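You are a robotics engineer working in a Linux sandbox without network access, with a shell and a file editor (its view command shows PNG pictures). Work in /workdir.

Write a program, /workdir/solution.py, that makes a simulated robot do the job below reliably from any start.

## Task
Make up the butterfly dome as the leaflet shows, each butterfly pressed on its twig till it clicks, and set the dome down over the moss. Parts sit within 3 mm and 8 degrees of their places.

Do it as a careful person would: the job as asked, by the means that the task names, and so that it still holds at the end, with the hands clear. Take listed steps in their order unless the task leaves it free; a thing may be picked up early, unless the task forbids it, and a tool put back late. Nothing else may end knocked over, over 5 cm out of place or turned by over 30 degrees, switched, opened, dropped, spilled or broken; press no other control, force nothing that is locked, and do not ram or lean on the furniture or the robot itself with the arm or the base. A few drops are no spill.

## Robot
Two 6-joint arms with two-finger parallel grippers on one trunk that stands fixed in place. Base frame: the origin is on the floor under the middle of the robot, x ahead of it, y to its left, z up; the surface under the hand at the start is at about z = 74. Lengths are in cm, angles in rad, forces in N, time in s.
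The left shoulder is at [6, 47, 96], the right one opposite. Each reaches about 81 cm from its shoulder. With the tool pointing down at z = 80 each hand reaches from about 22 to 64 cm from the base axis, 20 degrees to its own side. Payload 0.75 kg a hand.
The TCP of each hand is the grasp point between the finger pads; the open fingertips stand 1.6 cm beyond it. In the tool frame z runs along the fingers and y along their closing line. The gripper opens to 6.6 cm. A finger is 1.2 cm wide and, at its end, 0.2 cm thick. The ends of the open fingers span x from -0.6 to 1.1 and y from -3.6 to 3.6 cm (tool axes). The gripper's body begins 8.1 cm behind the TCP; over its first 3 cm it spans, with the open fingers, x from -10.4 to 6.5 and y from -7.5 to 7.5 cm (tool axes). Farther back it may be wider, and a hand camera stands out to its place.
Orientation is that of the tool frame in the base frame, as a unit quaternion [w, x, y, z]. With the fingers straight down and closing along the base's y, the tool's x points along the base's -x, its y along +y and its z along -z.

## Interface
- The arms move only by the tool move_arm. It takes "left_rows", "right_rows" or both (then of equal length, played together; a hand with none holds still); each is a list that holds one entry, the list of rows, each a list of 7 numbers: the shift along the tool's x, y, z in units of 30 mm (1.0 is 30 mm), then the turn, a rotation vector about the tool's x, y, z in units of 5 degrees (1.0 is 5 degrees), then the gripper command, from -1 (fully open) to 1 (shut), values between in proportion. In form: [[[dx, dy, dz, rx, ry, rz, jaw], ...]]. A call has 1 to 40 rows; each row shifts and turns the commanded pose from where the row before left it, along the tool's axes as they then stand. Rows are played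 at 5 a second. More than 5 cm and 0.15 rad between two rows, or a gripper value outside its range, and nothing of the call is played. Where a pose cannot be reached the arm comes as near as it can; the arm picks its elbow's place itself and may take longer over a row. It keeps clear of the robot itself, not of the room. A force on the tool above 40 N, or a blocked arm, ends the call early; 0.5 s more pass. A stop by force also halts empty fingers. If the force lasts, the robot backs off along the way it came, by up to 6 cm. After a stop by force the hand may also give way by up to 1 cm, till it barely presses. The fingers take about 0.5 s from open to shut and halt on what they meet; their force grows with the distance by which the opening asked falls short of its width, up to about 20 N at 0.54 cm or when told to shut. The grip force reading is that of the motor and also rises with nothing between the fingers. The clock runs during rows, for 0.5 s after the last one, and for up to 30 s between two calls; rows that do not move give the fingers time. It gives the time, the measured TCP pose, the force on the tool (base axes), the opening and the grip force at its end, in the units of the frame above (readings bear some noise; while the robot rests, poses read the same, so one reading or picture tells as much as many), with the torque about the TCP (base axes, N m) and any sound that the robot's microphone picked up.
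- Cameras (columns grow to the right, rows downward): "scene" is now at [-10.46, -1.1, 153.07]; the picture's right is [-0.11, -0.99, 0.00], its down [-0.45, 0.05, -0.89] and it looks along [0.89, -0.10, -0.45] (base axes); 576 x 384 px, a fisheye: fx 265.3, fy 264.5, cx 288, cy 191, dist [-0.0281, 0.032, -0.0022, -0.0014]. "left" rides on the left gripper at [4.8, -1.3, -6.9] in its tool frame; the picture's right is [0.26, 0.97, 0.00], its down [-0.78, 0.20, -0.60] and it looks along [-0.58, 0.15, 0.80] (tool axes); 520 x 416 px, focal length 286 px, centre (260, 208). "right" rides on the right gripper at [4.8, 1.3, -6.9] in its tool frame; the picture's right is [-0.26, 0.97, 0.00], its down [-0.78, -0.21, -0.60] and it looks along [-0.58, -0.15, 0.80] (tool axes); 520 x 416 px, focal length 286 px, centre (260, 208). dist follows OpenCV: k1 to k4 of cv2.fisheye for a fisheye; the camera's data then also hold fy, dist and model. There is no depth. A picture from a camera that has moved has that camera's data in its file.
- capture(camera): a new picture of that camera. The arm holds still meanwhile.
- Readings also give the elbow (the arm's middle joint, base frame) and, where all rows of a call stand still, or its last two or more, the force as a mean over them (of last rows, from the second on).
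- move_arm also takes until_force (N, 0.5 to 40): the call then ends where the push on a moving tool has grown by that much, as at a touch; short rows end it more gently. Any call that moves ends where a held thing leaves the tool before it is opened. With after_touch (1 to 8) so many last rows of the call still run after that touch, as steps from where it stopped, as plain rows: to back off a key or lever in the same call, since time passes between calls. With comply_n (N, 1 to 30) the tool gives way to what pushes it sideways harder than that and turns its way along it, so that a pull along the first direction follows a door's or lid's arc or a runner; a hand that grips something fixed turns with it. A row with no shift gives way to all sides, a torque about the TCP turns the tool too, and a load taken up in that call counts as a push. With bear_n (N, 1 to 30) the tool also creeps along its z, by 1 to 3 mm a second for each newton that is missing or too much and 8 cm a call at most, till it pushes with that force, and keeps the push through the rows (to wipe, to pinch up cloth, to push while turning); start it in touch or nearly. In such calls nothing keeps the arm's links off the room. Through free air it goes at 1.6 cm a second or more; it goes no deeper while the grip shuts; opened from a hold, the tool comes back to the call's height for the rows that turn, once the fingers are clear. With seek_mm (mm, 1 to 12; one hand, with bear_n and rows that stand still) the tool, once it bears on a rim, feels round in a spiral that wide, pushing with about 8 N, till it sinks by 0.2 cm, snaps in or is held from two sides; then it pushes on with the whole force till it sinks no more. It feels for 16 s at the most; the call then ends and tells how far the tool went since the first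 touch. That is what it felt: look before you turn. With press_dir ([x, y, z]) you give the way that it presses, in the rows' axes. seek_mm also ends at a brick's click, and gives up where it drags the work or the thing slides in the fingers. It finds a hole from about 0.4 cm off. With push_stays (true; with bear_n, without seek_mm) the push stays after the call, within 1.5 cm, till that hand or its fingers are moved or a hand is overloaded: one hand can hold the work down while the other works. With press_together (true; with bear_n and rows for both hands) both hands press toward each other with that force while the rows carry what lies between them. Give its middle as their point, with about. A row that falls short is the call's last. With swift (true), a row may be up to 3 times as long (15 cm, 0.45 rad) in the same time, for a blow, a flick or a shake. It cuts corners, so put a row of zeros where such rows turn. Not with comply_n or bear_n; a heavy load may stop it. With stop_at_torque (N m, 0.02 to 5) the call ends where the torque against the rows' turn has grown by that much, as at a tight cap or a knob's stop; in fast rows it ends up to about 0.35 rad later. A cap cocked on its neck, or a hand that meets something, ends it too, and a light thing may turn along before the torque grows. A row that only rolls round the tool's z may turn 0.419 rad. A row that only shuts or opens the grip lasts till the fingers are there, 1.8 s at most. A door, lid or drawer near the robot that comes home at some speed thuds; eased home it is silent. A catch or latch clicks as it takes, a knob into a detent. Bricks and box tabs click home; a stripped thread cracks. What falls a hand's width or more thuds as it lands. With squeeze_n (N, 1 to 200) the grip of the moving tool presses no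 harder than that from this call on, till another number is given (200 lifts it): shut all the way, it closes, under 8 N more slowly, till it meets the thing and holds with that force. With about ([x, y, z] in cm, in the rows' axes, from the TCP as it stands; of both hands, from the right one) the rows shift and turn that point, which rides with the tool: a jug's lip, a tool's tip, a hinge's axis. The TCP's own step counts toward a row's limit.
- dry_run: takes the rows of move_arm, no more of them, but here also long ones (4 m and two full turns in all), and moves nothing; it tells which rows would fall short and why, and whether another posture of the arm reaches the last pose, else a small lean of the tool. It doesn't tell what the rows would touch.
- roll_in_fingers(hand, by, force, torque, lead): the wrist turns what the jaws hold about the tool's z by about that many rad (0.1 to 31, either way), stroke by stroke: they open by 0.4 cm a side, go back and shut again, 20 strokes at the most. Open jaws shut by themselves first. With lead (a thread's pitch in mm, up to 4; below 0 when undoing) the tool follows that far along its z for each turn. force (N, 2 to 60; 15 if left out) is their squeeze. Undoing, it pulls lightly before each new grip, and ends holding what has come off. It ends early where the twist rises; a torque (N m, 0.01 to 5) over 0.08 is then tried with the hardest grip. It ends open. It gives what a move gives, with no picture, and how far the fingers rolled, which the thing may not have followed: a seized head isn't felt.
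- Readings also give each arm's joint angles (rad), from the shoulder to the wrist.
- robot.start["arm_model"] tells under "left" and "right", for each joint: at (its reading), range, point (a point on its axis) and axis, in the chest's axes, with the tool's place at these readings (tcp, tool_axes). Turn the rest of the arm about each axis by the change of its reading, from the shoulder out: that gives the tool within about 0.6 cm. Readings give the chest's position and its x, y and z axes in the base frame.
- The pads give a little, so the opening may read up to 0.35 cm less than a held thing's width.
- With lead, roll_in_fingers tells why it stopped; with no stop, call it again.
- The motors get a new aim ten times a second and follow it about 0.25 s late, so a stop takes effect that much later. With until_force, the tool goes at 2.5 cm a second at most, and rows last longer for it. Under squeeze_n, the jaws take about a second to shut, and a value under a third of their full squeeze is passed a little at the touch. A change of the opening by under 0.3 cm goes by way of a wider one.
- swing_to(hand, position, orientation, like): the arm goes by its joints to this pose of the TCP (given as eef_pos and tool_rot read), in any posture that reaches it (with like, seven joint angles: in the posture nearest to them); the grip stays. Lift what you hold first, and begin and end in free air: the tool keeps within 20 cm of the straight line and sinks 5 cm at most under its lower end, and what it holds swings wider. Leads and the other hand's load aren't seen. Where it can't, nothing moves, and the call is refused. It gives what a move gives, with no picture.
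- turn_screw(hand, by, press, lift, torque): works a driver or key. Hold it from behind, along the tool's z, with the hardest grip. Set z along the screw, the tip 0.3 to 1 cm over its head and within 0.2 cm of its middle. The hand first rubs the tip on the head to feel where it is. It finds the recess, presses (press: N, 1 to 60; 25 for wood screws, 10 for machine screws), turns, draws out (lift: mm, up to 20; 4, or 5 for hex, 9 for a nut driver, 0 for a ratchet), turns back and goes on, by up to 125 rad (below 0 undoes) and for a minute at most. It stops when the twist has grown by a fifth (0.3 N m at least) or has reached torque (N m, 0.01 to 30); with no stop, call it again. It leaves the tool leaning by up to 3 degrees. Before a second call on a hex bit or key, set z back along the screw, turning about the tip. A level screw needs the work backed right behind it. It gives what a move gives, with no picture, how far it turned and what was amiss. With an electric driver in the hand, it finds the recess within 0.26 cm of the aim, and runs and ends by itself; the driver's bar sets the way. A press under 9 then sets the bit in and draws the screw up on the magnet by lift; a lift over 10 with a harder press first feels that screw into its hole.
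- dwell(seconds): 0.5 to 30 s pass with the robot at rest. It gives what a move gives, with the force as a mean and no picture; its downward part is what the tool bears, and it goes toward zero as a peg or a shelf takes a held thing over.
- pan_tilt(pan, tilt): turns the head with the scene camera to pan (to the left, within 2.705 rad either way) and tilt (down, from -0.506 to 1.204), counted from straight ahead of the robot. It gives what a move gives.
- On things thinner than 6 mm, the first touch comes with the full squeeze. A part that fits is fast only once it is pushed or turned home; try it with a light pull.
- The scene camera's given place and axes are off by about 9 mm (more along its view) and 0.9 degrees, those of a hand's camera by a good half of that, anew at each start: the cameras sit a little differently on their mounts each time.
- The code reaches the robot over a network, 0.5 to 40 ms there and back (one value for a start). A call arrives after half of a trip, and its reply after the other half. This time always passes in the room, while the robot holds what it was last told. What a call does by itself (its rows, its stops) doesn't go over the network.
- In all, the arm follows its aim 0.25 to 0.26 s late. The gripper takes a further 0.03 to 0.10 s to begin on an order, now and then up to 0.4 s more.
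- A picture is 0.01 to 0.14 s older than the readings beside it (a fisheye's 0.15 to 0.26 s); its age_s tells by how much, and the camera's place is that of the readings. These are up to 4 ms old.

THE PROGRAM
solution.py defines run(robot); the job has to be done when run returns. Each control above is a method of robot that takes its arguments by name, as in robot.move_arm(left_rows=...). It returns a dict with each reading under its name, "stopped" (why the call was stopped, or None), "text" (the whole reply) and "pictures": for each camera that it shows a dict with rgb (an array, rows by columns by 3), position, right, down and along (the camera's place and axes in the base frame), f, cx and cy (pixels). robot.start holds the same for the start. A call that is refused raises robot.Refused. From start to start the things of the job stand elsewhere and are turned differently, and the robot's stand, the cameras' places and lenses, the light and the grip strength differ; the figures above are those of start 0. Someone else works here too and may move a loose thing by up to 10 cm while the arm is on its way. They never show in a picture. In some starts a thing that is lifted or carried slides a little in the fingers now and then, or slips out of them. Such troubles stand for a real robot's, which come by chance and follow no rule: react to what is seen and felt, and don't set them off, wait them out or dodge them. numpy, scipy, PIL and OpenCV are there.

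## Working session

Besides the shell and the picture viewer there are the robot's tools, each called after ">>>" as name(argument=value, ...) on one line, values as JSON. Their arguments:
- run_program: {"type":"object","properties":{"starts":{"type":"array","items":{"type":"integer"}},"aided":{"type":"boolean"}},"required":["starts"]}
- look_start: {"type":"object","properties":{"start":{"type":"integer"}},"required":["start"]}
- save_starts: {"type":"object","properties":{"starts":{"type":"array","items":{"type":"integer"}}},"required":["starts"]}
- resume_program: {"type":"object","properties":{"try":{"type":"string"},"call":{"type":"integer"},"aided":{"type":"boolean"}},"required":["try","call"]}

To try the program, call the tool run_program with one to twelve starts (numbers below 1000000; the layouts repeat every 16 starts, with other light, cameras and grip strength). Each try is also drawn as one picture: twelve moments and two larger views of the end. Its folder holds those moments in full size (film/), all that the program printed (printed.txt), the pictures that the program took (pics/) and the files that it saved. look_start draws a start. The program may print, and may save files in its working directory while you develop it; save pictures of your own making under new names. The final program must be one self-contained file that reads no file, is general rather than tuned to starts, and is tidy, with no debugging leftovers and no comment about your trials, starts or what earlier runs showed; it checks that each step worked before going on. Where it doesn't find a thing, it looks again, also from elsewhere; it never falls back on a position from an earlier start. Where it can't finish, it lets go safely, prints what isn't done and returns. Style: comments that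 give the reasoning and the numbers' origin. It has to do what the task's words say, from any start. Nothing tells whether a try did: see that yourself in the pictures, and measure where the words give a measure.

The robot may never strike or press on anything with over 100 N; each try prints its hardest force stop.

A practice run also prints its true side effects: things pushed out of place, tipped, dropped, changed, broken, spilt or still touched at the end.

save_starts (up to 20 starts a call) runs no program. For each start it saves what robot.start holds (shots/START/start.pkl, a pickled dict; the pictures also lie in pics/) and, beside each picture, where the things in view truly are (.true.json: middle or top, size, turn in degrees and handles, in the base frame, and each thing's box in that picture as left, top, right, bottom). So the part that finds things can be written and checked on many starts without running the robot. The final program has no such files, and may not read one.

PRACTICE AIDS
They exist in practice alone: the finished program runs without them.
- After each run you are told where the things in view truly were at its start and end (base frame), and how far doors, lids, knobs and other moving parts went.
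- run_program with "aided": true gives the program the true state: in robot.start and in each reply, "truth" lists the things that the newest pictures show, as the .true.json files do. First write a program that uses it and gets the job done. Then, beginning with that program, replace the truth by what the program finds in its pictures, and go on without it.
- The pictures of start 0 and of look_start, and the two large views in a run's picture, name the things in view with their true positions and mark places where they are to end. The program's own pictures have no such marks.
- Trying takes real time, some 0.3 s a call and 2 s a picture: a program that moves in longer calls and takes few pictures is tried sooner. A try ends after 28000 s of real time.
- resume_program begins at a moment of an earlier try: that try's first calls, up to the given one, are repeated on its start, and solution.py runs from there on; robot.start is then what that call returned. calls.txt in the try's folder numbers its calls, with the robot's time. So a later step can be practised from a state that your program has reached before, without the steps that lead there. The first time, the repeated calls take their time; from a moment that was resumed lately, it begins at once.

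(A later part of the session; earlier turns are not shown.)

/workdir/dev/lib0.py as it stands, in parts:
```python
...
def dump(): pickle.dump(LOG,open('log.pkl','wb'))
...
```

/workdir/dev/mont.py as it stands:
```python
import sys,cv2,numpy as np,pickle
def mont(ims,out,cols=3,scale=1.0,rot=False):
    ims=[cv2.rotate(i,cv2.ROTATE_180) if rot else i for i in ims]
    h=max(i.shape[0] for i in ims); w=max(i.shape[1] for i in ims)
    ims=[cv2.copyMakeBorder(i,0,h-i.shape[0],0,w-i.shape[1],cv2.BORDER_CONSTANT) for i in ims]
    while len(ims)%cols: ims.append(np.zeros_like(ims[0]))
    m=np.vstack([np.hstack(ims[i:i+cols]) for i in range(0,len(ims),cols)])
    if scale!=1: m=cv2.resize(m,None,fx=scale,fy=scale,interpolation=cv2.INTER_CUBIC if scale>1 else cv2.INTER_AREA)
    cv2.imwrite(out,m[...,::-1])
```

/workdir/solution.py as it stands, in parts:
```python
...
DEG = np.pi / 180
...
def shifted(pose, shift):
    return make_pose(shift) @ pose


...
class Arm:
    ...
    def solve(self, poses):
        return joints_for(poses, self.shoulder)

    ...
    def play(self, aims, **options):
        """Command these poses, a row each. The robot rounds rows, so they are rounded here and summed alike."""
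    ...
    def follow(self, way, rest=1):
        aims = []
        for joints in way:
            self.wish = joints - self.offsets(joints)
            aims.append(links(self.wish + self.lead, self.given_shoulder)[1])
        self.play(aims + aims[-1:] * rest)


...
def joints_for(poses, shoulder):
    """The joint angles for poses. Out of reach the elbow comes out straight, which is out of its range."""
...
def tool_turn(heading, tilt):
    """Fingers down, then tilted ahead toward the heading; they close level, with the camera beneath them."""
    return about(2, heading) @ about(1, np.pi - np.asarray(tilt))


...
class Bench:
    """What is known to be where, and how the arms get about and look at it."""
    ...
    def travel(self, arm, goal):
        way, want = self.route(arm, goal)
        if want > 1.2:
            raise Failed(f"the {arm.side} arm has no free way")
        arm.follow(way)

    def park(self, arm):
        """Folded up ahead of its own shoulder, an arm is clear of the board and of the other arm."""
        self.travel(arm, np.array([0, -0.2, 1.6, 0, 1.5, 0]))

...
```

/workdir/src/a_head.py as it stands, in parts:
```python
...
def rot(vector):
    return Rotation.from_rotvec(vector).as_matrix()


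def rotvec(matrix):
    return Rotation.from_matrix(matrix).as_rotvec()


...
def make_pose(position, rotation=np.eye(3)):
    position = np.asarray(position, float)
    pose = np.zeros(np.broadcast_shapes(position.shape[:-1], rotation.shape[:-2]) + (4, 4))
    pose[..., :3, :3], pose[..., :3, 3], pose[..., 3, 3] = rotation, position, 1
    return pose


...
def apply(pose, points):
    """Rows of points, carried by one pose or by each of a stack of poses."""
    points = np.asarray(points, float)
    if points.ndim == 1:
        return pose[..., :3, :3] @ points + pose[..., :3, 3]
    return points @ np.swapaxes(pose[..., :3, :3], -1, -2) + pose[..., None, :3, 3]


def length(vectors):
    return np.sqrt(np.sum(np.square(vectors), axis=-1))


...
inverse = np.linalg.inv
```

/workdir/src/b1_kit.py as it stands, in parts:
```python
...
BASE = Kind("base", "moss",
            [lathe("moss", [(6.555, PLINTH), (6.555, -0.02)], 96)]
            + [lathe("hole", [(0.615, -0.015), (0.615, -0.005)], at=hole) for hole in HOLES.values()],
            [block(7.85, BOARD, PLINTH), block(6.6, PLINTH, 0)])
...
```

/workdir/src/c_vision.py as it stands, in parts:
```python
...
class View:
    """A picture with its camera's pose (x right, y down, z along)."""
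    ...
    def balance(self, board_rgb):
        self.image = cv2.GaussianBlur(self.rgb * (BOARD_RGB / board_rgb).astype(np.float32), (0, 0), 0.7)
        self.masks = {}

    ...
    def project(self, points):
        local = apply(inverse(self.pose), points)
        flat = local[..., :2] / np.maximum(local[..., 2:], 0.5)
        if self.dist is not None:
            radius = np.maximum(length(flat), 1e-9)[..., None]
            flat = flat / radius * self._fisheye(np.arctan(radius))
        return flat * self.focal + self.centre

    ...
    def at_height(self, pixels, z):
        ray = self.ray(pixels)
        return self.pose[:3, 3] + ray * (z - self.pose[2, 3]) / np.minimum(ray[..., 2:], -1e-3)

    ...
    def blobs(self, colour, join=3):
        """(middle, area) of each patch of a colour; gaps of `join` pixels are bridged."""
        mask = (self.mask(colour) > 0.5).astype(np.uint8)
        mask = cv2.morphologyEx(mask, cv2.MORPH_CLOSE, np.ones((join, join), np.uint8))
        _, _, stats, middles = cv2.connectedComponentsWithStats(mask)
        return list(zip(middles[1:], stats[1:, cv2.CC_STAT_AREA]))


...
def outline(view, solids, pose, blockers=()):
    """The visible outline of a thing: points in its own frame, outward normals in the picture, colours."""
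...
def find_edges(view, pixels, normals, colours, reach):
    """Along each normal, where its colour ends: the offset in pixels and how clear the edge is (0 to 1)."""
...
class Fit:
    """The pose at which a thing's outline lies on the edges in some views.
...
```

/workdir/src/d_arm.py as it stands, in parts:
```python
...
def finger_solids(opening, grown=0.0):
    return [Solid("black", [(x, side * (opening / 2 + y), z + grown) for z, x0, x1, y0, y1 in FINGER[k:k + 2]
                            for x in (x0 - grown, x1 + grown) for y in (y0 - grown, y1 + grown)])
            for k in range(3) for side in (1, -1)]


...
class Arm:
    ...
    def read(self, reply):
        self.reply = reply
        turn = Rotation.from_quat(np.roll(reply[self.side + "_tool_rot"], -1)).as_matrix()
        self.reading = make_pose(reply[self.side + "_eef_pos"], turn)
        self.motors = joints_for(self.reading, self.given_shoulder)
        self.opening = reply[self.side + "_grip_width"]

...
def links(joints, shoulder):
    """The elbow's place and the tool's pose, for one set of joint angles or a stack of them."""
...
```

>>> run_program(starts=[0,3,7,13,15,11], aided=true)

```text
start 0: the program ran to its end; ended at 362 s after 110 calls; force stops 0; side effects: none; picture: runs/011_start0/film.png
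truly, at the start (base frame, cm): toadstool middle [56.4, 34.1, 77.2], turned 52.0 degrees; toadstool middle [59.3, 23.8, 77.2], turned 60.0 degrees; crystal point middle [63.6, 15.9, 77.8], turned -105.0 degrees; long twig middle [39.0, 19.5, 79.9], turned -90.0 degrees; long twig middle [51.0, 19.5, 79.9], turned -90.0 degrees; short twig middle [57.0, 19.5, 78.2], turned -90.0 degrees; short twig middle [45.0, 19.5, 78.2], turned -90.0 degrees; clear dome middle [56.8, -16.5, 83.3], turned -90.0 degrees; blue butterfly middle [45.1, -11.5, 77.0], turned -90.0 degrees; orange butterfly middle [37.6, -20.0, 77.0], turned -90.0 degrees; yellow butterfly middle [37.6, -11.5, 77.0], turned -90.0 degrees; pink butterfly middle [45.1, -20.0, 77.0], turned -90.0 degrees; mossy base middle [49.5, 3.5, 76.3], turned -90.0 degrees; butterfly dome project board middle [48.5, 3.5, 75.3], turned -90.0 degrees
truly, at the end (base frame, cm): toadstool middle [56.4, 34.1, 77.2], turned 52.0 degrees; crystal point middle [63.6, 15.9, 77.8], turned -105.0 degrees; long twig middle [39.0, 19.5, 79.9], turned -90.0 degrees; long twig middle [51.0, 19.5, 79.9], turned -90.0 degrees; short twig middle [45.0, 19.5, 78.2], turned -90.0 degrees; clear dome middle [56.8, -16.5, 83.3], turned -90.0 degrees; blue butterfly middle [45.1, -11.5, 77.0], turned -90.0 degrees; orange butterfly middle [37.6, -20.0, 77.0], turned -90.0 degrees; yellow butterfly middle [37.6, -11.5, 77.0], turned -90.0 degrees; pink butterfly middle [45.1, -20.0, 77.0], turned -90.0 degrees; green t-shirt middle [66.5, -47.4, 77.5], its own corners (two of the hem, then the upper outer ends) [[62.2, -47.4, 74.5], [66.5, -49.0, 74.5], [71.4, -55.4, 74.5], [65.4, -36.8, 74.7]], the middle of its top edge [71.5, -44.9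, 74.5], 20% lying open; purple t-shirt middle [67.5, 54.4, 77.5], its own corners (two of the hem, then the upper outer ends) [[71.8, 54.4, 74.5], [67.5, 56.0, 74.5], [62.6, 62.4, 74.5], [68.6, 43.8, 74.7]], the middle of its top edge [62.5, 51.9, 74.5], 20% lying open
[ -0.48  -9.23 -11.89   6.15  -0.47   1.79]
[ -0.83  -9.99 -10.45   2.25  -1.17   1.29] 4.0
[ 11.85 -11.14  -1.85 -20.03   1.54   6.57]
[  0.55 -11.55  -2.37   0.49   0.66  -3.85] 11.5
time: 11.5
left_eef_pos: [40.25, 46.99, 111.65]
left_tool_rot: [0.111, -0.001, 0.994, 0.0]
left_force: [0.1, -0.2, -1.5]
left_wrist_torque: [-0.08, -0.14, 0.0]
left_grip_width: 6.61
left_grasp_force:

start 3: the program ran to its end; ended at 421 s after 119 calls; force stops 0; side effects: none; picture: runs/011_start3/film.png
truly, at the start (base frame, cm): toadstool middle [30.5, -13.4, 75.1], turned 113.0 degrees; toadstool middle [39.8, 27.6, 76.1], turned -59.0 degrees; crystal point middle [37.1, 2.3, 77.8], turned -92.0 degrees; long twig middle [39.0, 9.5, 79.9], turned -90.0 degrees; long twig middle [51.0, 9.5, 79.9], turned -90.0 degrees; short twig middle [57.0, 9.5, 78.2], turned -90.0 degrees; short twig middle [45.0, 9.5, 78.2], turned -90.0 degrees; clear dome middle [56.8, -26.5, 83.3], turned -90.0 degrees; blue butterfly middle [45.1, -21.5, 77.0], turned -90.0 degrees; orange butterfly middle [37.6, -30.0, 77.0], turned -90.0 degrees; yellow butterfly middle [37.6, -21.5, 77.0], turned -90.0 degrees; pink butterfly middle [45.1, -30.0, 77.0], turned -90.0 degrees; mossy base middle [49.5, -6.5, 76.3], turned -90.0 degrees; butterfly dome project board middle [48.5, -6.5, 75.3], turned -90.0 degrees
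truly, at the end (base frame, cm): toadstool middle [30.5, -13.4, 75.1], turned 113.0 degrees; toadstool middle [39.8, 27.6, 76.1], turned -59.0 degrees; long twig middle [39.0, 9.5, 79.9], turned -90.0 degrees; long twig middle [51.0, 9.5, 79.9], turned -90.0 degrees; short twig middle [57.0, 9.5, 78.2], turned -90.0 degrees; clear dome middle [56.8, -26.5, 83.3], turned -90.0 degrees; blue butterfly middle [45.1, -21.5, 77.0], turned -90.0 degrees; orange butterfly middle [37.6, -30.0, 77.0], turned -90.0 degrees; yellow butterfly middle [37.6, -21.5, 77.0], turned -90.0 degrees; pink butterfly middle [45.1, -30.0, 77.0], turned -90.0 degrees; purple t-shirt middle [67.5, 44.4, 77.5], its own corners (two of the hem, then the upper outer ends) [[71.8, 44.4, 74.5], [67.5, 46.0, 74.5], [62.6, 52.4, 74.5], [68.6, 33.8, 74.7]], the middle of its top edge [62.5, 41.9, 74.5], 20% lying open; green t-shirt middle [66.5, -57.4, 77.5], its own corners (two of the hem, then the upper outer ends) [[62.2, -57.4, 74.5], [66.5, -59.0, 74.5], [71.4, -65.4, 74.5], [65.4, -46.8, 74.7]], the middle of its top edge [71.5, -54.9, 74.5], 20% lying open
[-11.35 -10.41  -3.6   20.34   0.49  -7.99]
[ -7.05 -10.6   -3.98   7.4    1.22  -4.24] 7.3
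[  7.45  -6.58  -2.4  -14.9    3.54   0.29]
[ 5.12 -6.77 -2.85 -4.86  2.24  2.43] 13.1
time: 13.1
left_eef_pos: [40.36, 47.09, 111.74]
left_tool_rot: [0.113, -0.001, 0.994, -0.002]
left_force: [3.0, 0.5, 1.1]
left_wrist_torque: [-0.04, -0.06, -0.04]
left_grip_width: 6.59
left_grasp_forc

start 7: the program ran to its end; ended at 356 s after 108 calls; force stops 0; side effects: none; picture: runs/011_start7/film.png
truly, at the start (base frame, cm): toadstool middle [28.1, 14.1, 77.2], turned -157.0 degrees; toadstool middle [60.3, 11.0, 76.1], turned -72.0 degrees; crystal point middle [25.6, 11.6, 74.8], turned 37.0 degrees; long twig middle [34.0, 14.5, 79.9], turned -90.0 degrees; long twig middle [46.0, 14.5, 79.9], turned -90.0 degrees; short twig middle [52.0, 14.5, 78.2], turned -90.0 degrees; short twig middle [40.0, 14.5, 78.2], turned -90.0 degrees; clear dome middle [51.8, -21.5, 83.3], turned -90.0 degrees; blue butterfly middle [40.1, -16.5, 77.0], turned -90.0 degrees; orange butterfly middle [32.6, -25.0, 77.0], turned -90.0 degrees; yellow butterfly middle [32.6, -16.5, 77.0], turned -90.0 degrees; pink butterfly middle [40.1, -25.0, 77.0], turned -90.0 degrees; mossy base middle [44.5, -1.5, 76.3], turned -90.0 degrees; butterfly dome project board middle [43.5, -1.5, 75.3], turned -90.0 degrees
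truly, at the end (base frame, cm): toadstool middle [28.1, 14.1, 77.2], turned -157.0 degrees; crystal point middle [25.6, 11.6, 74.8], turned 37.0 degrees; long twig middle [34.0, 14.5, 79.9], turned -90.0 degrees; long twig middle [46.0, 14.5, 79.9], turned -90.0 degrees; clear dome middle [51.8, -21.5, 83.3], turned -90.0 degrees; blue butterfly middle [40.1, -16.5, 77.0], turned -90.0 degrees; orange butterfly middle [32.6, -25.0, 77.0], turned -90.0 degrees; yellow butterfly middle [32.6, -16.5, 77.0], turned -90.0 degrees; pink butterfly middle [40.1, -25.0, 77.0], turned -90.0 degrees; green t-shirt middle [61.5, -52.4, 77.5], its own corners (two of the hem, then the upper outer ends) [[57.2, -52.4, 74.5], [61.5, -54.0, 74.5], [66.4, -60.4, 74.5], [60.4, -41.8, 74.7]], the middle of its top edge [66.5, -49.9, 74.5], 20% lying open; purple t-shirt middle [62.5, 49.4, 77.5], its own corners (two of the hem, then the upper outer ends) [[66.8, 49.4, 74.5], [62.5, 51.0, 74.5], [57.6, 57.4, 74.5], [63.6, 38.8, 74.7]], the middle of its top edge [57.5, 46.9, 74.5], 20% lying open; shirt basket middle [62.0, 49.0, 76.5], turned -90.0 degrees; shirt basket middle [62.0, -52.0, 76.5], turned -90.0 degrees
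[-10.36  -9.46  -1.34  16.13   1.27  -6.14]
[-2.86 -8.97 -4.5   2.67  2.06 -1.25] 6.3
[ 14.13 -10.63  -1.87 -20.99   2.91  11.35]
[  3.81 -10.7   -4.46  -4.65   1.82   1.73] 12.7
time: 12.7
left_eef_pos: [40.34, 47.07, 111.75]
left_tool_rot: [0.114, -0.001, 0.993, 0.0]
left_force: [2.8, 0.0, 1.7]
left_wrist_torque: [-0.06, 0.12, -0.05]
left_grip_width: 6.65
left_grasp_force: 0

start 13: the program ran to its end; ended at 354 s after 109 calls; force stops 0; side effects: none; picture: runs/011_start13/film.png
truly, at the start (base frame, cm): toadstool middle [44.2, 33.8, 75.3], turned 175.0 degrees; toadstool middle [57.5, -7.8, 77.2], turned -95.0 degrees; crystal point middle [55.4, 16.5, 77.8], turned -146.0 degrees; long twig middle [34.0, 14.5, 79.9], turned -90.0 degrees; long twig middle [46.0, 14.5, 79.9], turned -90.0 degrees; short twig middle [52.0, 14.5, 78.2], turned -90.0 degrees; short twig middle [40.0, 14.5, 78.2], turned -90.0 degrees; clear dome middle [54.4, -25.9, 83.3], turned -94.0 degrees; blue butterfly middle [40.1, -16.5, 77.0], turned -90.0 degrees; orange butterfly middle [32.6, -25.0, 77.0], turned -90.0 degrees; yellow butterfly middle [32.6, -16.5, 77.0], turned -90.0 degrees; pink butterfly middle [40.1, -25.0, 77.0], turned -90.0 degrees; mossy base middle [44.5, -1.5, 76.3], turned -90.0 degrees; butterfly dome project board middle [43.5, -1.5, 75.3], turned -90.0 degrees; butterfly dome leaflet middle [74.2, 6.3, 87.3], turned -88.0 degrees
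truly, at the end (base frame, cm): toadstool middle [44.2, 33.8, 75.3], turned 175.0 degrees; long twig middle [34.0, 14.5, 79.9], turned -90.0 degrees; long twig middle [46.0, 14.5, 79.9], turned -90.0 degrees; clear dome middle [54.4, -25.9, 83.3], turned -94.0 degrees; blue butterfly middle [40.1, -16.5, 77.0], turned -90.0 degrees; orange butterfly middle [32.6, -25.0, 77.0], turned -90.0 degrees; yellow butterfly middle [32.6, -16.5, 77.0], turned -90.0 degrees; pink butterfly middle [40.1, -25.0, 77.0], turned -90.0 degrees; green t-shirt middle [61.5, -52.4, 77.5], its own corners (two of the hem, then the upper outer ends) [[57.2, -52.4, 74.5], [61.5, -54.0, 74.5], [66.4, -60.4, 74.5], [60.4, -41.8, 74.7]], the middle of its top edge [66.5, -49.9, 74.5], 20% lying open; purple t-shirt middle [62.5, 49.4, 77.5], its own corners (two of the hem, then the upper outer ends) [[66.8, 49.4, 74.5], [62.5, 51.0, 74.5], [57.6, 57.4, 74.5], [63.6, 38.8, 74.7]], the middle of its top edge [57.5, 46.9, 74.5], 20% lying open; shirt basket middle [62.0, -52.0, 76.5], turned -90.0 degrees; shirt basket middle [62.0, 49.0, 76.5], turned -90.0 degrees
[-6.95 -8.87 -3.49 13.2   2.89 -2.05]
[-2.12 -9.59 -4.09  0.36  2.29  0.21] 5.3
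[ 16.01 -14.89   1.85 -23.11  -4.79  10.81]
[  0.24 -14.16  -0.78   0.09  -2.6   -1.88] 13.1
time: 13.1
left_eef_pos: [40.36, 47.07, 111.73]
left_tool_rot: [0.114, -0.001, 0.993, 0.001]
left_force: [2.7, 0.7, 1.5]
left_wrist_torque: [-0.04, 0.06, -0.04]
left_grip_width: 6.61
left_grasp_force:

start 15: the program ran to its end; ended at 366 s after 115 calls; force stops 0; side effects: none; picture: runs/011_start15/film.png
truly, at the start (base frame, cm): toadstool middle [44.6, 17.1, 77.2], turned 12.0 degrees; toadstool middle [44.6, -3.8, 77.2], turned -128.0 degrees; crystal point middle [61.9, 19.3, 77.8], turned 178.0 degrees; long twig middle [49.0, 14.5, 79.9], turned -90.0 degrees; long twig middle [61.0, 14.5, 79.9], turned -90.0 degrees; short twig middle [67.0, 14.5, 78.2], turned -90.0 degrees; short twig middle [55.0, 14.5, 78.2], turned -90.0 degrees; clear dome middle [66.8, -21.5, 83.3], turned -90.0 degrees; blue butterfly middle [55.1, -16.5, 77.0], turned -90.0 degrees; orange butterfly middle [47.6, -25.0, 77.0], turned -90.0 degrees; yellow butterfly middle [47.6, -16.5, 77.0], turned -90.0 degrees; pink butterfly middle [55.1, -25.0, 77.0], turned -90.0 degrees; mossy base middle [59.5, -1.5, 76.3], turned -90.0 degrees; butterfly dome project board middle [58.5, -1.5, 75.3], turned -90.0 degrees
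truly, at the end (base frame, cm): toadstool middle [44.6, 17.1, 77.2], turned 12.0 degrees; toadstool middle [44.6, -3.8, 77.2], turned -128.0 degrees; crystal point middle [61.9, 19.3, 77.8], turned 178.0 degrees; long twig middle [49.0, 14.5, 79.9], turned -90.0 degrees; long twig middle [61.0, 14.5, 79.9], turned -90.0 degrees; short twig middle [67.0, 14.5, 78.2], turned -90.0 degrees; short twig middle [55.0, 14.5, 78.2], turned -90.0 degrees; clear dome middle [66.8, -21.5, 83.3], turned -90.0 degrees; blue butterfly middle [55.1, -16.5, 77.0], turned -90.0 degrees; orange butterfly middle [47.6, -25.0, 77.0], turned -90.0 degrees; yellow butterfly middle [47.6, -16.5, 77.0], turned -90.0 degrees; pink butterfly middle [55.1, -25.0, 77.0], turned -90.0 degrees
[ -5.88 -10.52   0.89  15.02  -7.99  -1.16]
[ -6.06 -10.32  -0.91   7.33  -4.39  -3.76] 6.1
[  8.23 -12.2    0.28 -17.57   2.5    7.49]
[  2.76 -13.2   -2.74  -0.58   0.46   4.77] 12.2
time: 12.2
left_eef_pos: [40.29, 47.04, 111.81]
left_tool_rot: [0.112, -0.001, 0.994, -0.002]
left_force: [1.6, 0.2, 2.0]
left_wrist_torque: [-0.06, 0.14, -0.01]
left_grip_width: 6.58
left_grasp_force

start 11: the program ran to its end; ended at 359 s after 109 calls; force stops 0; side effects: none; picture: runs/011_start11/film.png
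truly, at the start (base frame, cm): toadstool middle [61.3, 4.8, 77.2], turned 159.0 degrees; toadstool middle [60.2, -4.3, 77.2], turned 73.0 degrees; crystal point middle [29.5, -11.3, 76.7], turned 49.0 degrees; long twig middle [39.0, 4.5, 79.9], turned -90.0 degrees; long twig middle [51.0, 4.5, 79.9], turned -90.0 degrees; short twig middle [57.0, 4.5, 78.2], turned -90.0 degrees; short twig middle [45.0, 4.5, 78.2], turned -90.0 degrees; clear dome middle [56.8, -31.5, 83.3], turned -90.0 degrees; blue butterfly middle [45.1, -26.5, 77.0], turned -90.0 degrees; orange butterfly middle [37.6, -35.0, 77.0], turned -90.0 degrees; yellow butterfly middle [37.6, -26.5, 77.0], turned -90.0 degrees; pink butterfly middle [45.1, -35.0, 77.0], turned -90.0 degrees; mossy base middle [49.5, -11.5, 76.3], turned -90.0 degrees; butterfly dome project board middle [48.5, -11.5, 75.3], turned -90.0 degrees
truly, at the end (base frame, cm): toadstool middle [61.3, 4.8, 77.2], turned 159.0 degrees; toadstool middle [60.2, -4.3, 77.2], turned 72.0 degrees; crystal point middle [29.5, -11.3, 76.7], turned 49.0 degrees; long twig middle [39.0, 4.5, 79.9], turned -90.0 degrees; long twig middle [51.0, 4.5, 79.9], turned -90.0 degrees; short twig middle [57.0, 4.5, 78.2], turned -90.0 degrees; short twig middle [45.0, 4.5, 78.2], turned -90.0 degrees; clear dome middle [57.7, -37.6, 83.3], turned -89.0 degrees; blue butterfly middle [45.1, -26.5, 77.0], turned -90.0 degrees; orange butterfly middle [37.6, -35.0, 77.0], turned -90.0 degrees; yellow butterfly middle [37.6, -26.5, 77.0], turned -90.0 degrees; pink butterfly middle [45.1, -35.0, 77.0], turned -90.0 degrees; purple t-shirt middle [67.5, 39.4, 77.5], its own corners (two of the hem, then the upper outer ends) [[71.8, 39.4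, 74.5], [67.5, 41.0, 74.5], [62.6, 47.4, 74.5], [68.6, 28.8, 74.7]], the middle of its top edge [62.5, 36.9, 74.5], 20% lying open
[-12.91  -7.6   -6.91  18.47   2.99  -8.52]
[-4.57 -8.81 -5.64  2.61  1.12 -0.83] 7.1
[ 10.86 -14.73   5.24 -14.32  -6.19  10.47]
[  5.56 -12.39  -3.2   -7.15  -1.97   5.55] 12.6
time: 12.6
left_eef_pos: [40.33, 47.1, 111.76]
left_tool_rot: [0.114, -0.002, 0.993, 0.0]
left_force: [0.9, 0.7, 1.3]
left_wrist_torque: [-0.08, 0.04, -0.04]
left_grip_width: 6.63
left_grasp_force: 0.
```

```bash
cd /workdir; cat > dev/load.py <<'E'
import sys,glob,time; sys.path.insert(0,'dev')
from mont import *
for f in sorted(glob.glob('src/*.py')): exec(open(f).read())
np.set_printoptions(precision=2, suppress=True, linewidth=220)
def draw(view,solids,pose,blockers=(),pad=14,box=None,size=380):
    pts,n,c=outline(view,solids,pose,blockers); uv=view.project(apply(pose,pts)); g,cl=find_edges(view,uv,n,c,2) if len(pts) else ([],[])
    allp=view.project(apply(pose,np.concatenate([s.corners for s in solids]))) if box is None else np.array(box)
    allp=np.clip(allp,0,view.size)
    mid=(allp.min(0)+allp.max(0))/2; z=size/(np.ptp(allp,axis=0).max()+2*pad)
    A=np.array([[-z,0,size/2+z*mid[0]],[0,-z,size/2+z*mid[1]]])
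    im=cv2.warpAffine((255*(view.rgb/255)**.75).astype(np.uint8),A,(size,size),flags=cv2.INTER_CUBIC)
    for p,gg,k in zip(uv,g,cl):
        q=A@[*p,1]; cv2.circle(im,(int(round(q[0])),int(round(q[1]))),1,(0,255,255) if k>.3 and abs(gg)<1.3 else (255,0,255),-1)
    return im
E
cat > tmp/c1.py <<'E'
exec(open('dev/load.py').read())
OUT={}
for s in (0,3,7,13,15,11):
    LOG,MOV=pickle.load(open(f'runs/011_start{s}/log.pkl','rb'))
    for l in LOG[1:]:
        v=View(dict(rgb=l['rgb'],f=285.9,cx=260,cy=208),l['pose'],[(l['pose']@inverse(l['mount']),finger_solids(6.6,.3))]); v.balance(l['board'])
        bl=[(a,v.at_height(m,77.3)) for m,a in v.blobs('moss') if a>500]; bl=[b for b in bl if length(b[1]-l['B'])<8]
        if not bl: continue
        p=max(bl,key=lambda b:b[0])[1]; p[2]=77.5
        f=Fit([v],BASE.solids,make_pose(p),[.05]*3+[2]*3,reaches=(25,20,16,12,12,8,5,3,2,2))
        v.blockers=[]; T=l['pose']@inverse(l['mount'])
        g=Fit([v],finger_solids(l['w'])[:2],T,[.01]*3+[.5]*3,blockers=[(T,finger_solids(l['w'],.5)[2:])],frame=T,reaches=(30,25,20,16,12,8,5,3,2,2))
        OUT.setdefault((s,l['cam']),[]).append(dict(motors=l['motors'],mount=l['mount'],rel=inverse(v.pose)@f.pose,info=f.information,share=f.share,B=l['B'],frel=inverse(v.pose)@g.pose,finfo=g.information,fshare=g.share))
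    for c in('left','right'): print(s,c,np.array([o['share'] for o in OUT[s,c]]),'\n   ',np.array([o['fshare'] for o in OUT[s,c]]))
pickle.dump(OUT,open('tmp/cal.pkl','wb'))
E
time python3 tmp/c1.py
```

```text
0 left [0.95 0.85 0.92 0.92 0.85 0.88 0.92 0.96 0.98 0.82 1.   0.92 0.89 0.97 0.97 0.96 0.92 0.86 0.97 0.15 0.98 0.83] 
    [0.97 0.86 0.95 0.98 0.94 0.96 1.   0.98 0.94 0.91 0.94 0.99 0.96 1.   0.99 0.95 0.9  0.98 0.94 1.   0.99 0.93]
0 right [0.88 0.18 0.88 0.49 0.94 0.95 0.8  0.98 0.97 0.93 0.94 0.89 0.91 0.96 0.97 0.87 0.81 0.95 0.95 0.85 0.95 0.99] 
    [0.9  0.98 0.95 0.97 0.9  0.97 0.89 0.97 0.98 0.94 0.95 0.98 0.97 0.99 0.99 0.93 0.99 0.96 0.89 0.9  0.97 0.93]
3 left [0.92 0.9  0.79 0.92 0.88 0.93 0.85 0.84 0.82 0.88 0.85 0.81 0.84 0.72 0.61 0.91 0.88 0.91 0.74 0.86 0.82 0.83] 
    [1.   1.   0.8  1.   0.95 0.95 0.97 0.71 0.97 0.99 0.99 0.98 0.96 0.98 0.98 0.91 0.99 0.96 0.95 0.97 1.   1.  ]
3 right [0.98 0.87 0.86 0.97 0.96 0.97 0.86 0.13 0.97 0.97 0.97 0.96 0.9  0.98 0.98 0.93 0.81 0.95 0.96 0.96 0.97 0.99] 
    [0.98 0.98 0.99 0.91 0.97 0.94 0.88 0.98 0.95 0.93 0.99 0.97 0.95 0.96 0.97 0.99 0.92 0.97 0.99 0.98 0.99 0.95]
7 left [0.82 0.84 0.89 0.8  0.77 0.86 0.77 0.88 0.87 0.92 0.78 0.86 0.72 0.87 0.06 0.91 0.84 0.66 0.88 0.06 0.81 0.79] 
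    [0.89 0.97 0.85 0.88 0.71 0.96 0.81 0.97 0.96 0.95 0.96 0.74 0.97 0.86 0.96 0.25 0.9  0.98 0.93 0.98 0.64 0.97]
7 right [0.94 0.96 0.87 0.88 0.9  0.78 0.97 0.88 0.98 0.97 0.9  0.98 0.9  0.92 0.96 0.88 0.97 0.16 0.97 0.84 0.76 0.96] 
    [0.96 0.97 0.96 0.92 0.96 0.88 0.95 0.95 0.95 0.95 0.86 0.89 0.93 0.92 0.76 0.96 0.95 0.87 0.96 0.96 0.94 0.94]
13 left [0.98 0.91 0.96 0.88 0.78 0.99 1.   0.79 0.98 0.98 1.   0.98 0.95 0.85 0.99 0.96 0.98 0.86 0.98 0.98 0.84 0.89] 
    [1.   0.96 0.92 0.96 0.57 1.   0.98 0.83 0.96 0.97 0.99 0.97 0.65 0.98 0.77 0.92 0.98 0.98 1.   0.97 0.61 0.99]
13 right [0.87 0.3  1.   0.93 0.8  0.81 0.83 0.87 0.74 0.96 0.84 0.91 0.97 0.94 0.85 0.98 0.86 0.85 0.92 0.77 0.95 0.9 ] 
    [0.99 0.92 0.99 1.   0.99 0.87 0.95 0.73 0.82 1.   1.   0.99 0.98 0.96 0.95 0.96 0.95 0.97 0.88 0.97 0.98 0.97]
15 left [0.92 0.97 0.84 0.94 0.9  0.9  0.9  0.87 0.77 0.86 0.8  0.69 0.8  0.86 0.88 0.94 0.8  0.76 0.9  0.82 0.84 0.92] 
    [1.   0.99 1.   0.93 0.97 0.99 0.98 1.   0.95 0.94 0.93 0.98 0.99 0.97 0.99 0.96 0.89 0.99 0.95 0.97 0.95 0.97]
15 right [0.91 0.83 0.97 0.85 0.88 0.79 0.73 0.88 0.93 0.86 0.86 0.83 0.91 0.94 0.9  0.85 0.94 0.79 0.74 0.89 0.88 0.81] 
    [0.96 1.   0.99 0.99 0.99 1.   0.99 0.95 0.96 0.99 0.91 0.9  0.93 0.95 0.99 0.98 0.99 0.97 0.93 0.95 0.89 0.96]
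11 left [0.88 0.81 0.86 0.92 0.86 0.9  0.85 0.78 0.79 0.62 0.81 0.77 0.88 0.87 0.84 0.81 0.77 0.83 0.92 0.79 0.85 0.84] 
    [0.97 0.75 0.99 0.97 0.98 0.95 1.   0.98 0.97 1.   0.97 0.92 0.99 0.99 0.89 0.97 0.97 0.97 0.96 0.62 0.96 0.95]
11 right [0.97 0.98 0.85 0.8  0.94 0.8  0.95 0.96 0.88 0.98 0.91 0.93 0.83 0.98 0.92 0.97 0.92 0.94 0.82 1.   0.91 0.9 ] 
    [0.98 0.99 1.   0.98 1.   0.92 0.99 0.98 0.96 0.99 0.95 0.97 1.   0.98 0.94 0.98 1.   0.99 0.95 0.99 0.97 0.94]
real	0m17.498s
user	0m17.426s
sys	0m0.425s
```

```bash
cd /workdir; cat > tmp/c2.py <<'E'
exec(open('dev/load.py').read())
OUT=pickle.load(open('tmp/cal.pkl','rb'))
def levers(q,sh):
    z=lambda q:apply(links(q,sh)[1],[-0.7,0,-10])[...,2]
    return -np.stack([(z(q+1e-4*e)-z(q))/1e-4 for e in np.eye(6)],-1)/[1,60,40,10,10,1]
def sq(I,floor): return np.linalg.cholesky(inverse(inverse(I+1e-6*np.eye(6))+np.diag(np.square(floor)))).T
def diff(P,Q): return np.concatenate([rotvec(P[...,:3,:3]@Q[:3,:3].T),P[...,:3,3]-Q[:3,3]],-1)
for (s,c),O in OUT.items():
    F=[o for o in O if o['fshare']>.9]; O=[o for o in O if o['share']>.6]; sh=np.array([6,47 if c=='left' else -47,96.])
    q=np.array([o['motors'] for o in O]); rel=np.array([o['rel'] for o in O]); S=np.array([sq(o['info'],[.002]*3+[.05]*3) for o in O]); M0=O[0]['mount']; L=levers(q,sh); B=make_pose(O[0]['B'])
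    FS=sq(F[0]['finfo'],[.01]*3+[.05]*3)
    print(s,c,'finger sd',np.std([diff(M0@f['frel'],np.eye(4)) for f in F],0)*[57,57,57,10,10,10])
    for name,g in (('none',0*L),('flex',L),('back',np.tanh(L*15))):
        def mount(x): return make_pose(M0[:3,3]+x[9:12],M0[:3,:3]@rot(x[6:9]))
        def err(x): return diff(links(q+x[:6]+g*x[15:],sh+x[12:15])[1]@mount(x)@rel,B)
        sd=np.r_[.01,.01,.01,.04,.04,.04,[.006]*3,[.5]*3,[.3]*3,[.03]*6]
        f=least_squares(lambda x:np.r_[np.einsum('nij,nj->ni',S,err(x)).ravel(),FS@diff(mount(x)@F[0]['frel'],np.eye(4)),x/sd],np.zeros(21)); e=err(f.x); x=f.x
        print('  ',name,'cost %.0f'%f.cost,'rms mm',np.sqrt((e[:,3:]**2).mean(0))*10,'off',np.degrees(x[:6]),'load',np.degrees(x[16:]),'mount',np.degrees(x[6:9]),x[9:12],'sh',x[12:15])
E
python3 tmp/c2.py
```

```text
0 left finger sd [0.05 0.04 0.04 0.02 0.02 0.04]
   none cost 55 rms mm [0.29 0.35 0.37] off [ 0.68  0.12  0.01 -2.23 -2.66 -0.7 ] load [0. 0. 0. 0. 0.] mount [0.03 0.51 0.24] [ 0.2  -0.06  0.01] sh [-0.8   0.2   0.19]
   flex cost 53 rms mm [0.28 0.33 0.35] off [ 0.64  0.22 -0.13 -2.23 -2.69 -0.74] load [-0.06  0.14 -0.14 -0.26 -1.16] mount [0.09 0.53 0.26] [ 0.2  -0.07 -0.01] sh [-0.8   0.24  0.18]
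   back cost 54 rms mm [0.29 0.34 0.38] off [ 0.67  0.02  0.   -2.23 -2.68 -0.72] load [ 0.15  0.02  0.02 -0.01 -0.42] mount [0.01 0.51 0.24] [ 0.21 -0.07  0.02] sh [-0.79  0.19  0.26]
0 right finger sd [0.03 0.04 0.02 0.01 0.01 0.04]
   none cost 43 rms mm [0.37 0.28 0.34] off [ 0.58  0.21  0.11 -1.48 -0.95  1.59] load [0. 0. 0. 0. 0.] mount [-0.68  0.2   0.03] [-0.38  0.46  0.84] sh [-0.11  0.07  0.13]
   flex cost 43 rms mm [0.37 0.25 0.37] off [ 0.58  0.22 -0.02 -1.48 -0.97  1.61] load [-0.03  0.23 -0.01 -0.11 -0.12] mount [-0.68  0.2   0.03] [-0.38  0.46  0.84] sh [-0.11  0.07  0.15]
   back cost 42 rms mm [0.36 0.27 0.35] off [ 0.56  0.02  0.01 -1.5  -0.95  1.58] load [ 0.21  0.11  0.02 -0.03 -0.07] mount [-0.69  0.22  0.04] [-0.38  0.45  0.84] sh [-0.13  0.08  0.16]
3 left finger sd [0.03 0.04 0.02 0.01 0.01 0.04]
   none cost 55 rms mm [0.33 0.33 0.42] off [ 0.11  0.08 -0.45 -0.71 -0.07 -1.5 ] load [0. 0. 0. 0. 0.] mount [ 0.34  0.05 -0.06] [-0.19  0.18 -0.05] sh [-0.16  0.07 -0.02]
   flex cost 55 rms mm [0.32 0.33 0.42] off [ 0.12 -0.04 -0.42 -0.71 -0.08 -1.5 ] load [ 0.09  0.01  0.    0.06 -0.62] mount [ 0.34  0.04 -0.07] [-0.19  0.18 -0.05] sh [-0.16  0.05 -0.04]
   back cost 54 rms mm [0.32 0.33 0.42] off [ 0.13  0.01 -0.05 -0.71 -0.07 -1.5 ] load [ 0.13 -0.44  0.    0.02 -0.49] mount [ 0.32  0.03 -0.07] [-0.18  0.18 -0.06] sh [-0.18  0.05  0.02]
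3 right finger sd [0.03 0.03 0.01 0.01 0.01 0.03]
   none cost 36 rms mm [0.43 0.25 0.3 ] off [-0.57  0.02  0.13  2.39 -0.85  3.35] load [0. 0. 0. 0. 0.] mount [0.4  0.02 0.16] [-0.88  0.32  1.03] sh [-0.05 -0.26  0.12]
   flex cost 35 rms mm [0.35 0.24 0.3 ] off [-0.6   0.18  0.13  2.39 -0.83  3.32] load [-0.09 -0.07  0.23  0.02  0.24] mount [0.35 0.03 0.17] [-0.89  0.33  1.04] sh [-0.08 -0.26  0.17]
   back cost 35 rms mm [0.39 0.26 0.31] off [-0.57  0.    0.02  2.4  -0.85  3.34] load [ 0.02  0.14  0.02 -0.02  0.14] mount [0.39 0.02 0.16] [-0.89  0.32  1.04] sh [-0.05 -0.27  0.13]
7 left finger sd [0.04 0.04 0.01 0.01 0.01 0.04]
   none cost 79 rms mm [0.34 0.33 0.5 ] off [ 0.43  0.14  0.1  -1.24  2.62  1.01] load [0. 0. 0. 0. 0.] mount [-0.1   0.39  0.32] [-1.22 -0.31 -0.05] sh [ 0.8   0.1  -0.02]
   flex cost 76 rms mm [0.34 0.37 0.49] off [ 0.43  0.33 -0.13 -1.22  2.61  0.99] load [-0.18  0.21 -0.23 -0.23 -0.45] mount [-0.01  0.39  0.32] [-1.23 -0.31 -0.09] sh [ 0.77  0.14 -0.07]
   back cost 78 rms mm [0.36 0.33 0.48] off [ 0.44  0.02  0.01 -1.24  2.6   1.01] load [ 0.16  0.08 -0.03 -0.03 -0.2 ] mount [-0.07  0.39  0.32] [-1.21 -0.31 -0.06] sh [0.79 0.1  0.01]
7 right finger sd [0.03 0.03 0.02 0.01 0.01 0.03]
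   none cost 53 rms mm [0.47 0.29 0.39] off [-0.52  0.18  0.21  1.85 -3.61 -2.86] load [0. 0. 0. 0. 0.] mount [ 0.3  -0.29 -0.18] [-0.09  0.54 -1.16] sh [-0.96 -0.2   0.23]
   flex cost 51 rms mm [0.47 0.27 0.45] off [-0.51  0.55 -0.16  1.84 -3.61 -2.85] load [-0.29  0.38  0.1  -0.1  -0.56] mount [ 0.24 -0.28 -0.17] [-0.09  0.55 -1.14] sh [-0.96 -0.23  0.32]
   back cost 52 rms mm [0.47 0.28 0.38] off [-0.53  0.02  0.03  1.83 -3.64 -2.86] load [ 0.16  0.25  0.04 -0.01 -0.25] mount [ 0.26 -0.27 -0.17] [-0.09  0.54 -1.14] sh [-0.95 -0.17  0.29]
13 left finger sd [0.04 0.03 0.02 0.01 0.01 0.04]
   none cost 42 rms mm [0.35 0.23 0.37] off [ 0.68  0.22 -0.19 -2.24 -0.35  3.05] load [0. 0. 0. 0. 0.] mount [ 0.7  -0.18 -0.07] [ 0.09 -0.22 -0.32] sh [-0.13  0.17  0.21]
   flex cost 41 rms mm [0.36 0.22 0.34] off [ 0.68  0.07 -0.06 -2.24 -0.37  3.04] load [ 0.12 -0.1  -0.1  -0.01 -0.41] mount [ 0.74 -0.19 -0.07] [ 0.08 -0.22 -0.34] sh [-0.12  0.17  0.16]
   back cost 41 rms mm [0.34 0.21 0.38] off [ 0.7   0.02 -0.02 -2.24 -0.35  3.06] load [ 0.21 -0.16  0.02  0.03 -0.13] mount [ 0.68 -0.19 -0.07] [ 0.09 -0.22 -0.31] sh [-0.14  0.15  0.22]
13 right finger sd [0.1  0.09 0.07 0.03 0.06 0.08]
   none cost 64 rms mm [0.37 0.38 0.55] off [ 0.65  0.01 -0.1  -1.79  1.05  1.08] load [0. 0. 0. 0. 0.] mount [0.1  0.39 0.1 ] [ 0.26 -0.13  0.49] sh [0.32 0.19 0.03]
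   flex cost 62 rms mm [0.35 0.35 0.5 ] off [ 0.66  0.39 -0.35 -1.79  1.05  1.08] load [-0.26  0.14  0.06  0.13 -0.72] mount [0.05 0.39 0.11] [ 0.26 -0.12  0.52] sh [0.3  0.14 0.13]
   back cost 62 rms mm [0.38 0.36 0.57] off [ 0.66  0.01 -0.01 -1.8   1.01  1.09] load [ 0.08 -0.08  0.    0.01 -0.43] mount [0.08 0.4  0.1 ] [ 0.27 -0.12  0.49] sh [0.34 0.19 0.11]
15 left finger sd [0.03 0.02 0.02 0.01 0.01 0.03]
   none cost 50 rms mm [0.39 0.52 0.56] off [ 0.02  0.09  0.43  0.61 -0.9   1.48] load [0. 0. 0. 0. 0.] mount [0.57 0.13 0.17] [-0.05 -0.29  0.11] sh [-0.18 -0.28  0.26]
   flex cost 50 rms mm [0.39 0.53 0.56] off [ 0.02  0.08  0.43  0.62 -0.91  1.48] load [ 0.    0.03 -0.   -0.01 -0.07] mount [0.57 0.13 0.17] [-0.05 -0.29  0.11] sh [-0.18 -0.28  0.26]
   back cost 49 rms mm [0.38 0.51 0.55] off [ 0.03  0.01  0.05  0.61 -0.92  1.49] load [ 0.1   0.41  0.05  0.02 -0.01] mount [0.51 0.12 0.16] [-0.05 -0.29  0.12] sh [-0.18 -0.29  0.31]
15 right finger sd [0.05 0.06 0.03 0.01 0.03 0.05]
   none cost 67 rms mm [0.6  0.39 0.41] off [-0.47  0.3  -0.25  1.74 -0.12 -0.18] load [0. 0. 0. 0. 0.] mount [ 0.06 -0.31 -0.1 ] [ 0.17 -0.17 -0.26] sh [-0.08 -0.18  0.15]
   flex cost 65 rms mm [0.6  0.36 0.4 ] off [-0.46 -0.24  0.04  1.74 -0.14 -0.15] load [ 0.37 -0.16 -0.12 -0.08 -0.24] mount [ 0.14 -0.34 -0.12] [ 0.16 -0.18 -0.28] sh [-0.04 -0.15  0.03]
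   back cost 67 rms mm [0.58 0.4  0.4 ] off [-0.47  0.03 -0.03  1.74 -0.12 -0.17] load [ 0.31 -0.25 -0.   -0.02 -0.12] mount [ 0.07 -0.31 -0.09] [ 0.17 -0.18 -0.26] sh [-0.09 -0.18  0.18]
11 left finger sd [0.03 0.05 0.02 0.01 0.01 0.03]
   none cost 109 rms mm [0.6  0.48 0.59] off [ 0.34 -0.09 -0.45 -0.64  0.17  0.24] load [0. 0. 0. 0. 0.] mount [ 0.05 -0.33 -0.22] [-0.42 -0.24  0.39] sh [-0.3  -0.05 -0.07]
   flex cost 107 rms mm [0.6  0.43 0.6 ] off [ 0.32 -0.39 -0.09 -0.63  0.23  0.21] load [ 0.23 -0.51 -0.25 -0.1  -0.99] mount [ 0.21 -0.29 -0.2 ] [-0.43 -0.25  0.35] sh [-0.28 -0.03 -0.22]
   back cost 107 rms mm [0.59 0.51 0.6 ] off [ 0.34  0.   -0.05 -0.64  0.15  0.22] load [ 0.   -0.42  0.04  0.01 -0.62] mount [-0.01 -0.34 -0.23] [-0.4  -0.25  0.39] sh [-0.28 -0.06  0.02]
11 right finger sd [0.04 0.05 0.03 0.02 0.01 0.05]
   none cost 56 rms mm [0.39 0.27 0.63] off [-0.88 -0.   -0.45  3.11  1.59  2.96] load [0. 0. 0. 0. 0.] mount [ 0.34 -0.02 -0.04] [ 0.79  0.37 -0.94] sh [ 0.36 -0.31 -0.06]
   flex cost 54 rms mm [0.39 0.26 0.58] off [-0.88 -0.05 -0.54  3.12  1.56  2.94] load [ 0.07  0.26  0.33  0.08 -0.01] mount [ 0.25 -0.02 -0.03] [ 0.81  0.37 -0.88] sh [ 0.39 -0.28  0.05]
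   back cost 56 rms mm [0.4  0.28 0.62] off [-0.88  0.   -0.05  3.12  1.59  2.96] load [ 0.02 -0.41  0.01  0.   -0.22] mount [ 0.33 -0.02 -0.04] [ 0.8   0.37 -0.93] sh [ 0.36 -0.31 -0.04]
```

```bash
cd /workdir; python3 -c "import matplotlib; print(matplotlib.__version__)"; cat > tmp/c3.py <<'E'
exec(open('dev/load.py').read())
def levers(q,sh):
    z=lambda q:apply(links(q,sh)[1],[-0.7,0,-10])[...,2]
    return -np.stack([(z(q+1e-4*e)-z(q))/1e-4 for e in np.eye(6)],-1)/[1,60,40,10,10,1]
for s in (0,3,7,13,15,11):
    LOG,MOV=pickle.load(open(f'runs/011_start{s}/log.pkl','rb'))
    for side in ('left','right'):
        M=[m for m in MOV if m['tag']=='go' and m['side']==side]
        e=np.array([m['cmd']-m['q'] for m in M])*1000; L=levers(np.array([m['q'] for m in M]),np.zeros(3))
        def last(w):
            d=np.diff(w,axis=0); return [np.sign(c[np.abs(c)>1e-6][-1]) for c in d.T]
        sg=np.array([last(m['way']) for m in M]); o=f'{s} {side[0]} '
        for j in range(6):
            o+=f'| j{j} '
            for k in (-1,1):
                m=sg[:,j]==k; o+='%+.0f±%.0f '%(e[m,j].mean(),e[m,j].std())
        print(o)
        if s==0:
            for j in (1,2):
                for k in(-1,1): print('   ',j,k,sorted([(round(float(a),2),int(b)) for a,b in zip(L[sg[:,j]==k,j],e[sg[:,j]==k,j])]))
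E
python3 tmp/c3.py
```

```text
0 l | j0 -3±2 +2±1 | j1 -33±8 -8±5 | j2 -10±8 +1±4 | j3 -2±3 +8±4 | j4 -2±5 -1±4 | j5 -5±5 +4±2 
    1 -1 [(0.62, -23), (0.7, -31), (0.72, -26), (0.74, -29), (0.84, -18), (0.87, -42), (0.88, -43), (0.88, -36), (0.89, -37), (0.91, -39), (0.91, -36), (0.91, -25)]
    1 1 [(0.86, 1), (0.87, -12), (0.92, -8), (0.94, -12), (0.94, -4), (0.97, -14), (0.97, -13), (0.98, -12), (0.98, -6), (0.99, -1)]
    2 -1 [(0.73, -12), (0.74, -4), (0.75, -16), (0.75, -2), (0.75, 0), (0.76, -5), (0.77, -5), (0.78, -5), (0.79, -23), (0.8, -21)]
    2 1 [(0.59, -1), (0.64, 3), (0.69, -2), (0.72, 2), (0.74, -4), (0.74, 3), (0.75, -2), (0.78, -3), (0.78, 0), (0.79, 2), (0.79, 4), (0.79, 11)]
0 r | j0 -2±1 +3±1 | j1 -31±4 -7±5 | j2 -18±8 -3±4 | j3 -6±7 +5±3 | j4 -2±4 +5±5 | j5 -6±4 +5±6 
    1 -1 [(0.65, -23), (0.78, -26), (0.79, -29), (0.8, -30), (0.81, -33), (0.87, -31), (0.88, -35), (0.9, -35), (0.9, -35)]
    1 1 [(0.77, -4), (0.88, -3), (0.89, 0), (0.91, -2), (0.92, -5), (0.92, -4), (0.94, -5), (0.95, -14), (0.95, -6), (0.95, -4), (1.0, -14), (1.01, -14), (1.01, -10)]
    2 -1 [(0.77, -6), (0.79, -28), (0.79, -23), (0.79, -18), (0.79, -17), (0.79, -9), (0.81, -19), (0.81, -18), (0.82, -25), (0.82, -22), (0.82, -3)]
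    2 1 [(0.66, 2), (0.7, 2), (0.77, -8), (0.79, -7), (0.79, 0), (0.79, 2), (0.81, -9), (0.81, -5), (0.81, -1), (0.81, 0), (0.82, -6)]
3 l | j0 -2±1 +2±2 | j1 -33±5 -8±3 | j2 -11±4 -0±5 | j3 -4±5 +7±2 | j4 -4±5 +2±3 | j5 -2±3 +4±4 
3 r | j0 -3±2 +2±2 | j1 -25±8 -5±3 | j2 -19±4 +0±3 | j3 -5±2 +1±6 | j4 -3±3 +5±3 | j5 -3±7 +2±4 
7 l | j0 -2±1 +2±1 | j1 -31±5 -8±2 | j2 -14±3 -2±4 | j3 -5±2 +4±3 | j4 -1±4 +4±3 | j5 -3±3 +4±3 
7 r | j0 -3±1 +3±1 | j1 -30±5 -6±4 | j2 -14±7 -4±4 | j3 -3±4 +4±4 | j4 -2±3 +0±6 | j5 -0±5 +5±5 
13 l | j0 -3±1 +2±2 | j1 -32±7 -9±4 | j2 -13±9 +2±6 | j3 -4±4 +5±4 | j4 -7±5 +3±5 | j5 -3±3 +4±2 
13 r | j0 -2±1 +2±1 | j1 -31±5 -5±4 | j2 -18±7 -2±3 | j3 -7±4 +4±3 | j4 -4±4 +6±6 | j5 -3±2 +5±2 
15 l | j0 -2±1 +3±2 | j1 -32±4 -8±3 | j2 -13±8 -1±4 | j3 -7±3 +4±5 | j4 -3±3 -0±4 | j5 -2±4 +6±5 
15 r | j0 -2±3 +3±3 | j1 -33±3 -6±6 | j2 -16±8 -2±4 | j3 -7±3 +4±6 | j4 -3±3 +6±4 | j5 -4±5 +4±6 
11 l | j0 -3±1 +3±2 | j1 -34±3 -5±2 | j2 -15±5 -2±4 | j3 -8±4 +4±8 | j4 -5±5 +3±4 | j5 -7±9 +3±3 
11 r | j0 -1±1 +1±1 | j1 -28±3 -6±3 | j2 -13±4 -1±3 | j3 -3±2 +3±2 | j4 -4±4 +2±3 | j5 -4±2 +2±3 Traceback (most recent call last):
  File "<string>", line 1, in <module>
    import matplotlib; print(matplotlib.__version__)
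    ^^^^^^^^^^^^^^^^^
ModuleNotFoundError: No module named 'matplotlib'
```

```bash
cd /workdir
cat > dev/e9.py <<'E'

import pickle
np.set_printoptions(precision=2, suppress=True, linewidth=200)
def run(robot):
    b=Bench(robot); M=[]; rng=np.random.default_rng(1)
    for a in b.arms: b.park(a)
    a=b.arms[0]; b.surveyed=True
    def note(tag,T): M.append(dict(tag=tag,cmd=joints_for(a.aim,a.given_shoulder),q=a.motors,aim=a.aim,read=a.reading,t=a.reply['time'],T=T,f=a.reply['left_force']))
    for P,tilt in (([50,3,88],35),([45,3,88],50)):
        T=make_pose(P,tool_turn(-.8 if tilt<40 else -.4,tilt*DEG)); at=lambda z:a.solve(shifted(T,[0,0,z]))
        print(at(0),at(3)-at(0)); b.travel(a,at(5))
        for k in range(4):
            a.follow([at(z) for z in (2,4,5,5,4,3)])
            for z in np.arange(3,-.1,-.5):
                a.follow([at(z-d) for d in (.125,.25,.375,.5)],rest=0); note('peck',shifted(T,[0,0,z-.5]))
        for k in range(5):
            a.follow([at(z) for z in (2,4,5,5,4,*np.arange(3,-.01,-.15))],rest=0); note('whole',T)
            for i in range(2): a.read(robot.dwell(seconds=2)); note('creep',T)
        for amp,per in ((1,1),(2,1),(1,2)):
          for k in range(5):
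            G=shifted(T,rng.normal(size=3)*.3); q=a.solve(G); A=amp*np.array([.008,.03,-.025,.02,.02,.02]); n=16 if per==1 else 28
            a.follow([q+A*(1-i/n)*(-1)**(i//per) for i in range(n+1)],rest=0); note(f'dither{amp}{per}',G)
        for k in range(4):
            G=shifted(T,rng.normal(size=3)*.3)
            r=robot.swing_to(hand=a.side,position=G[:3,3].tolist(),orientation=np.roll(Rotation.from_matrix(G[:3,:3]).as_quat(),1).tolist()); a.read(r); a.aim=G; note('swing',G)
            a.play([a.aim]*2); note('after',G)
    pickle.dump(M,open('log.pkl','wb'))
E
cat src/*.py dev/e9.py > solution.py
```

```text
(no output)
```

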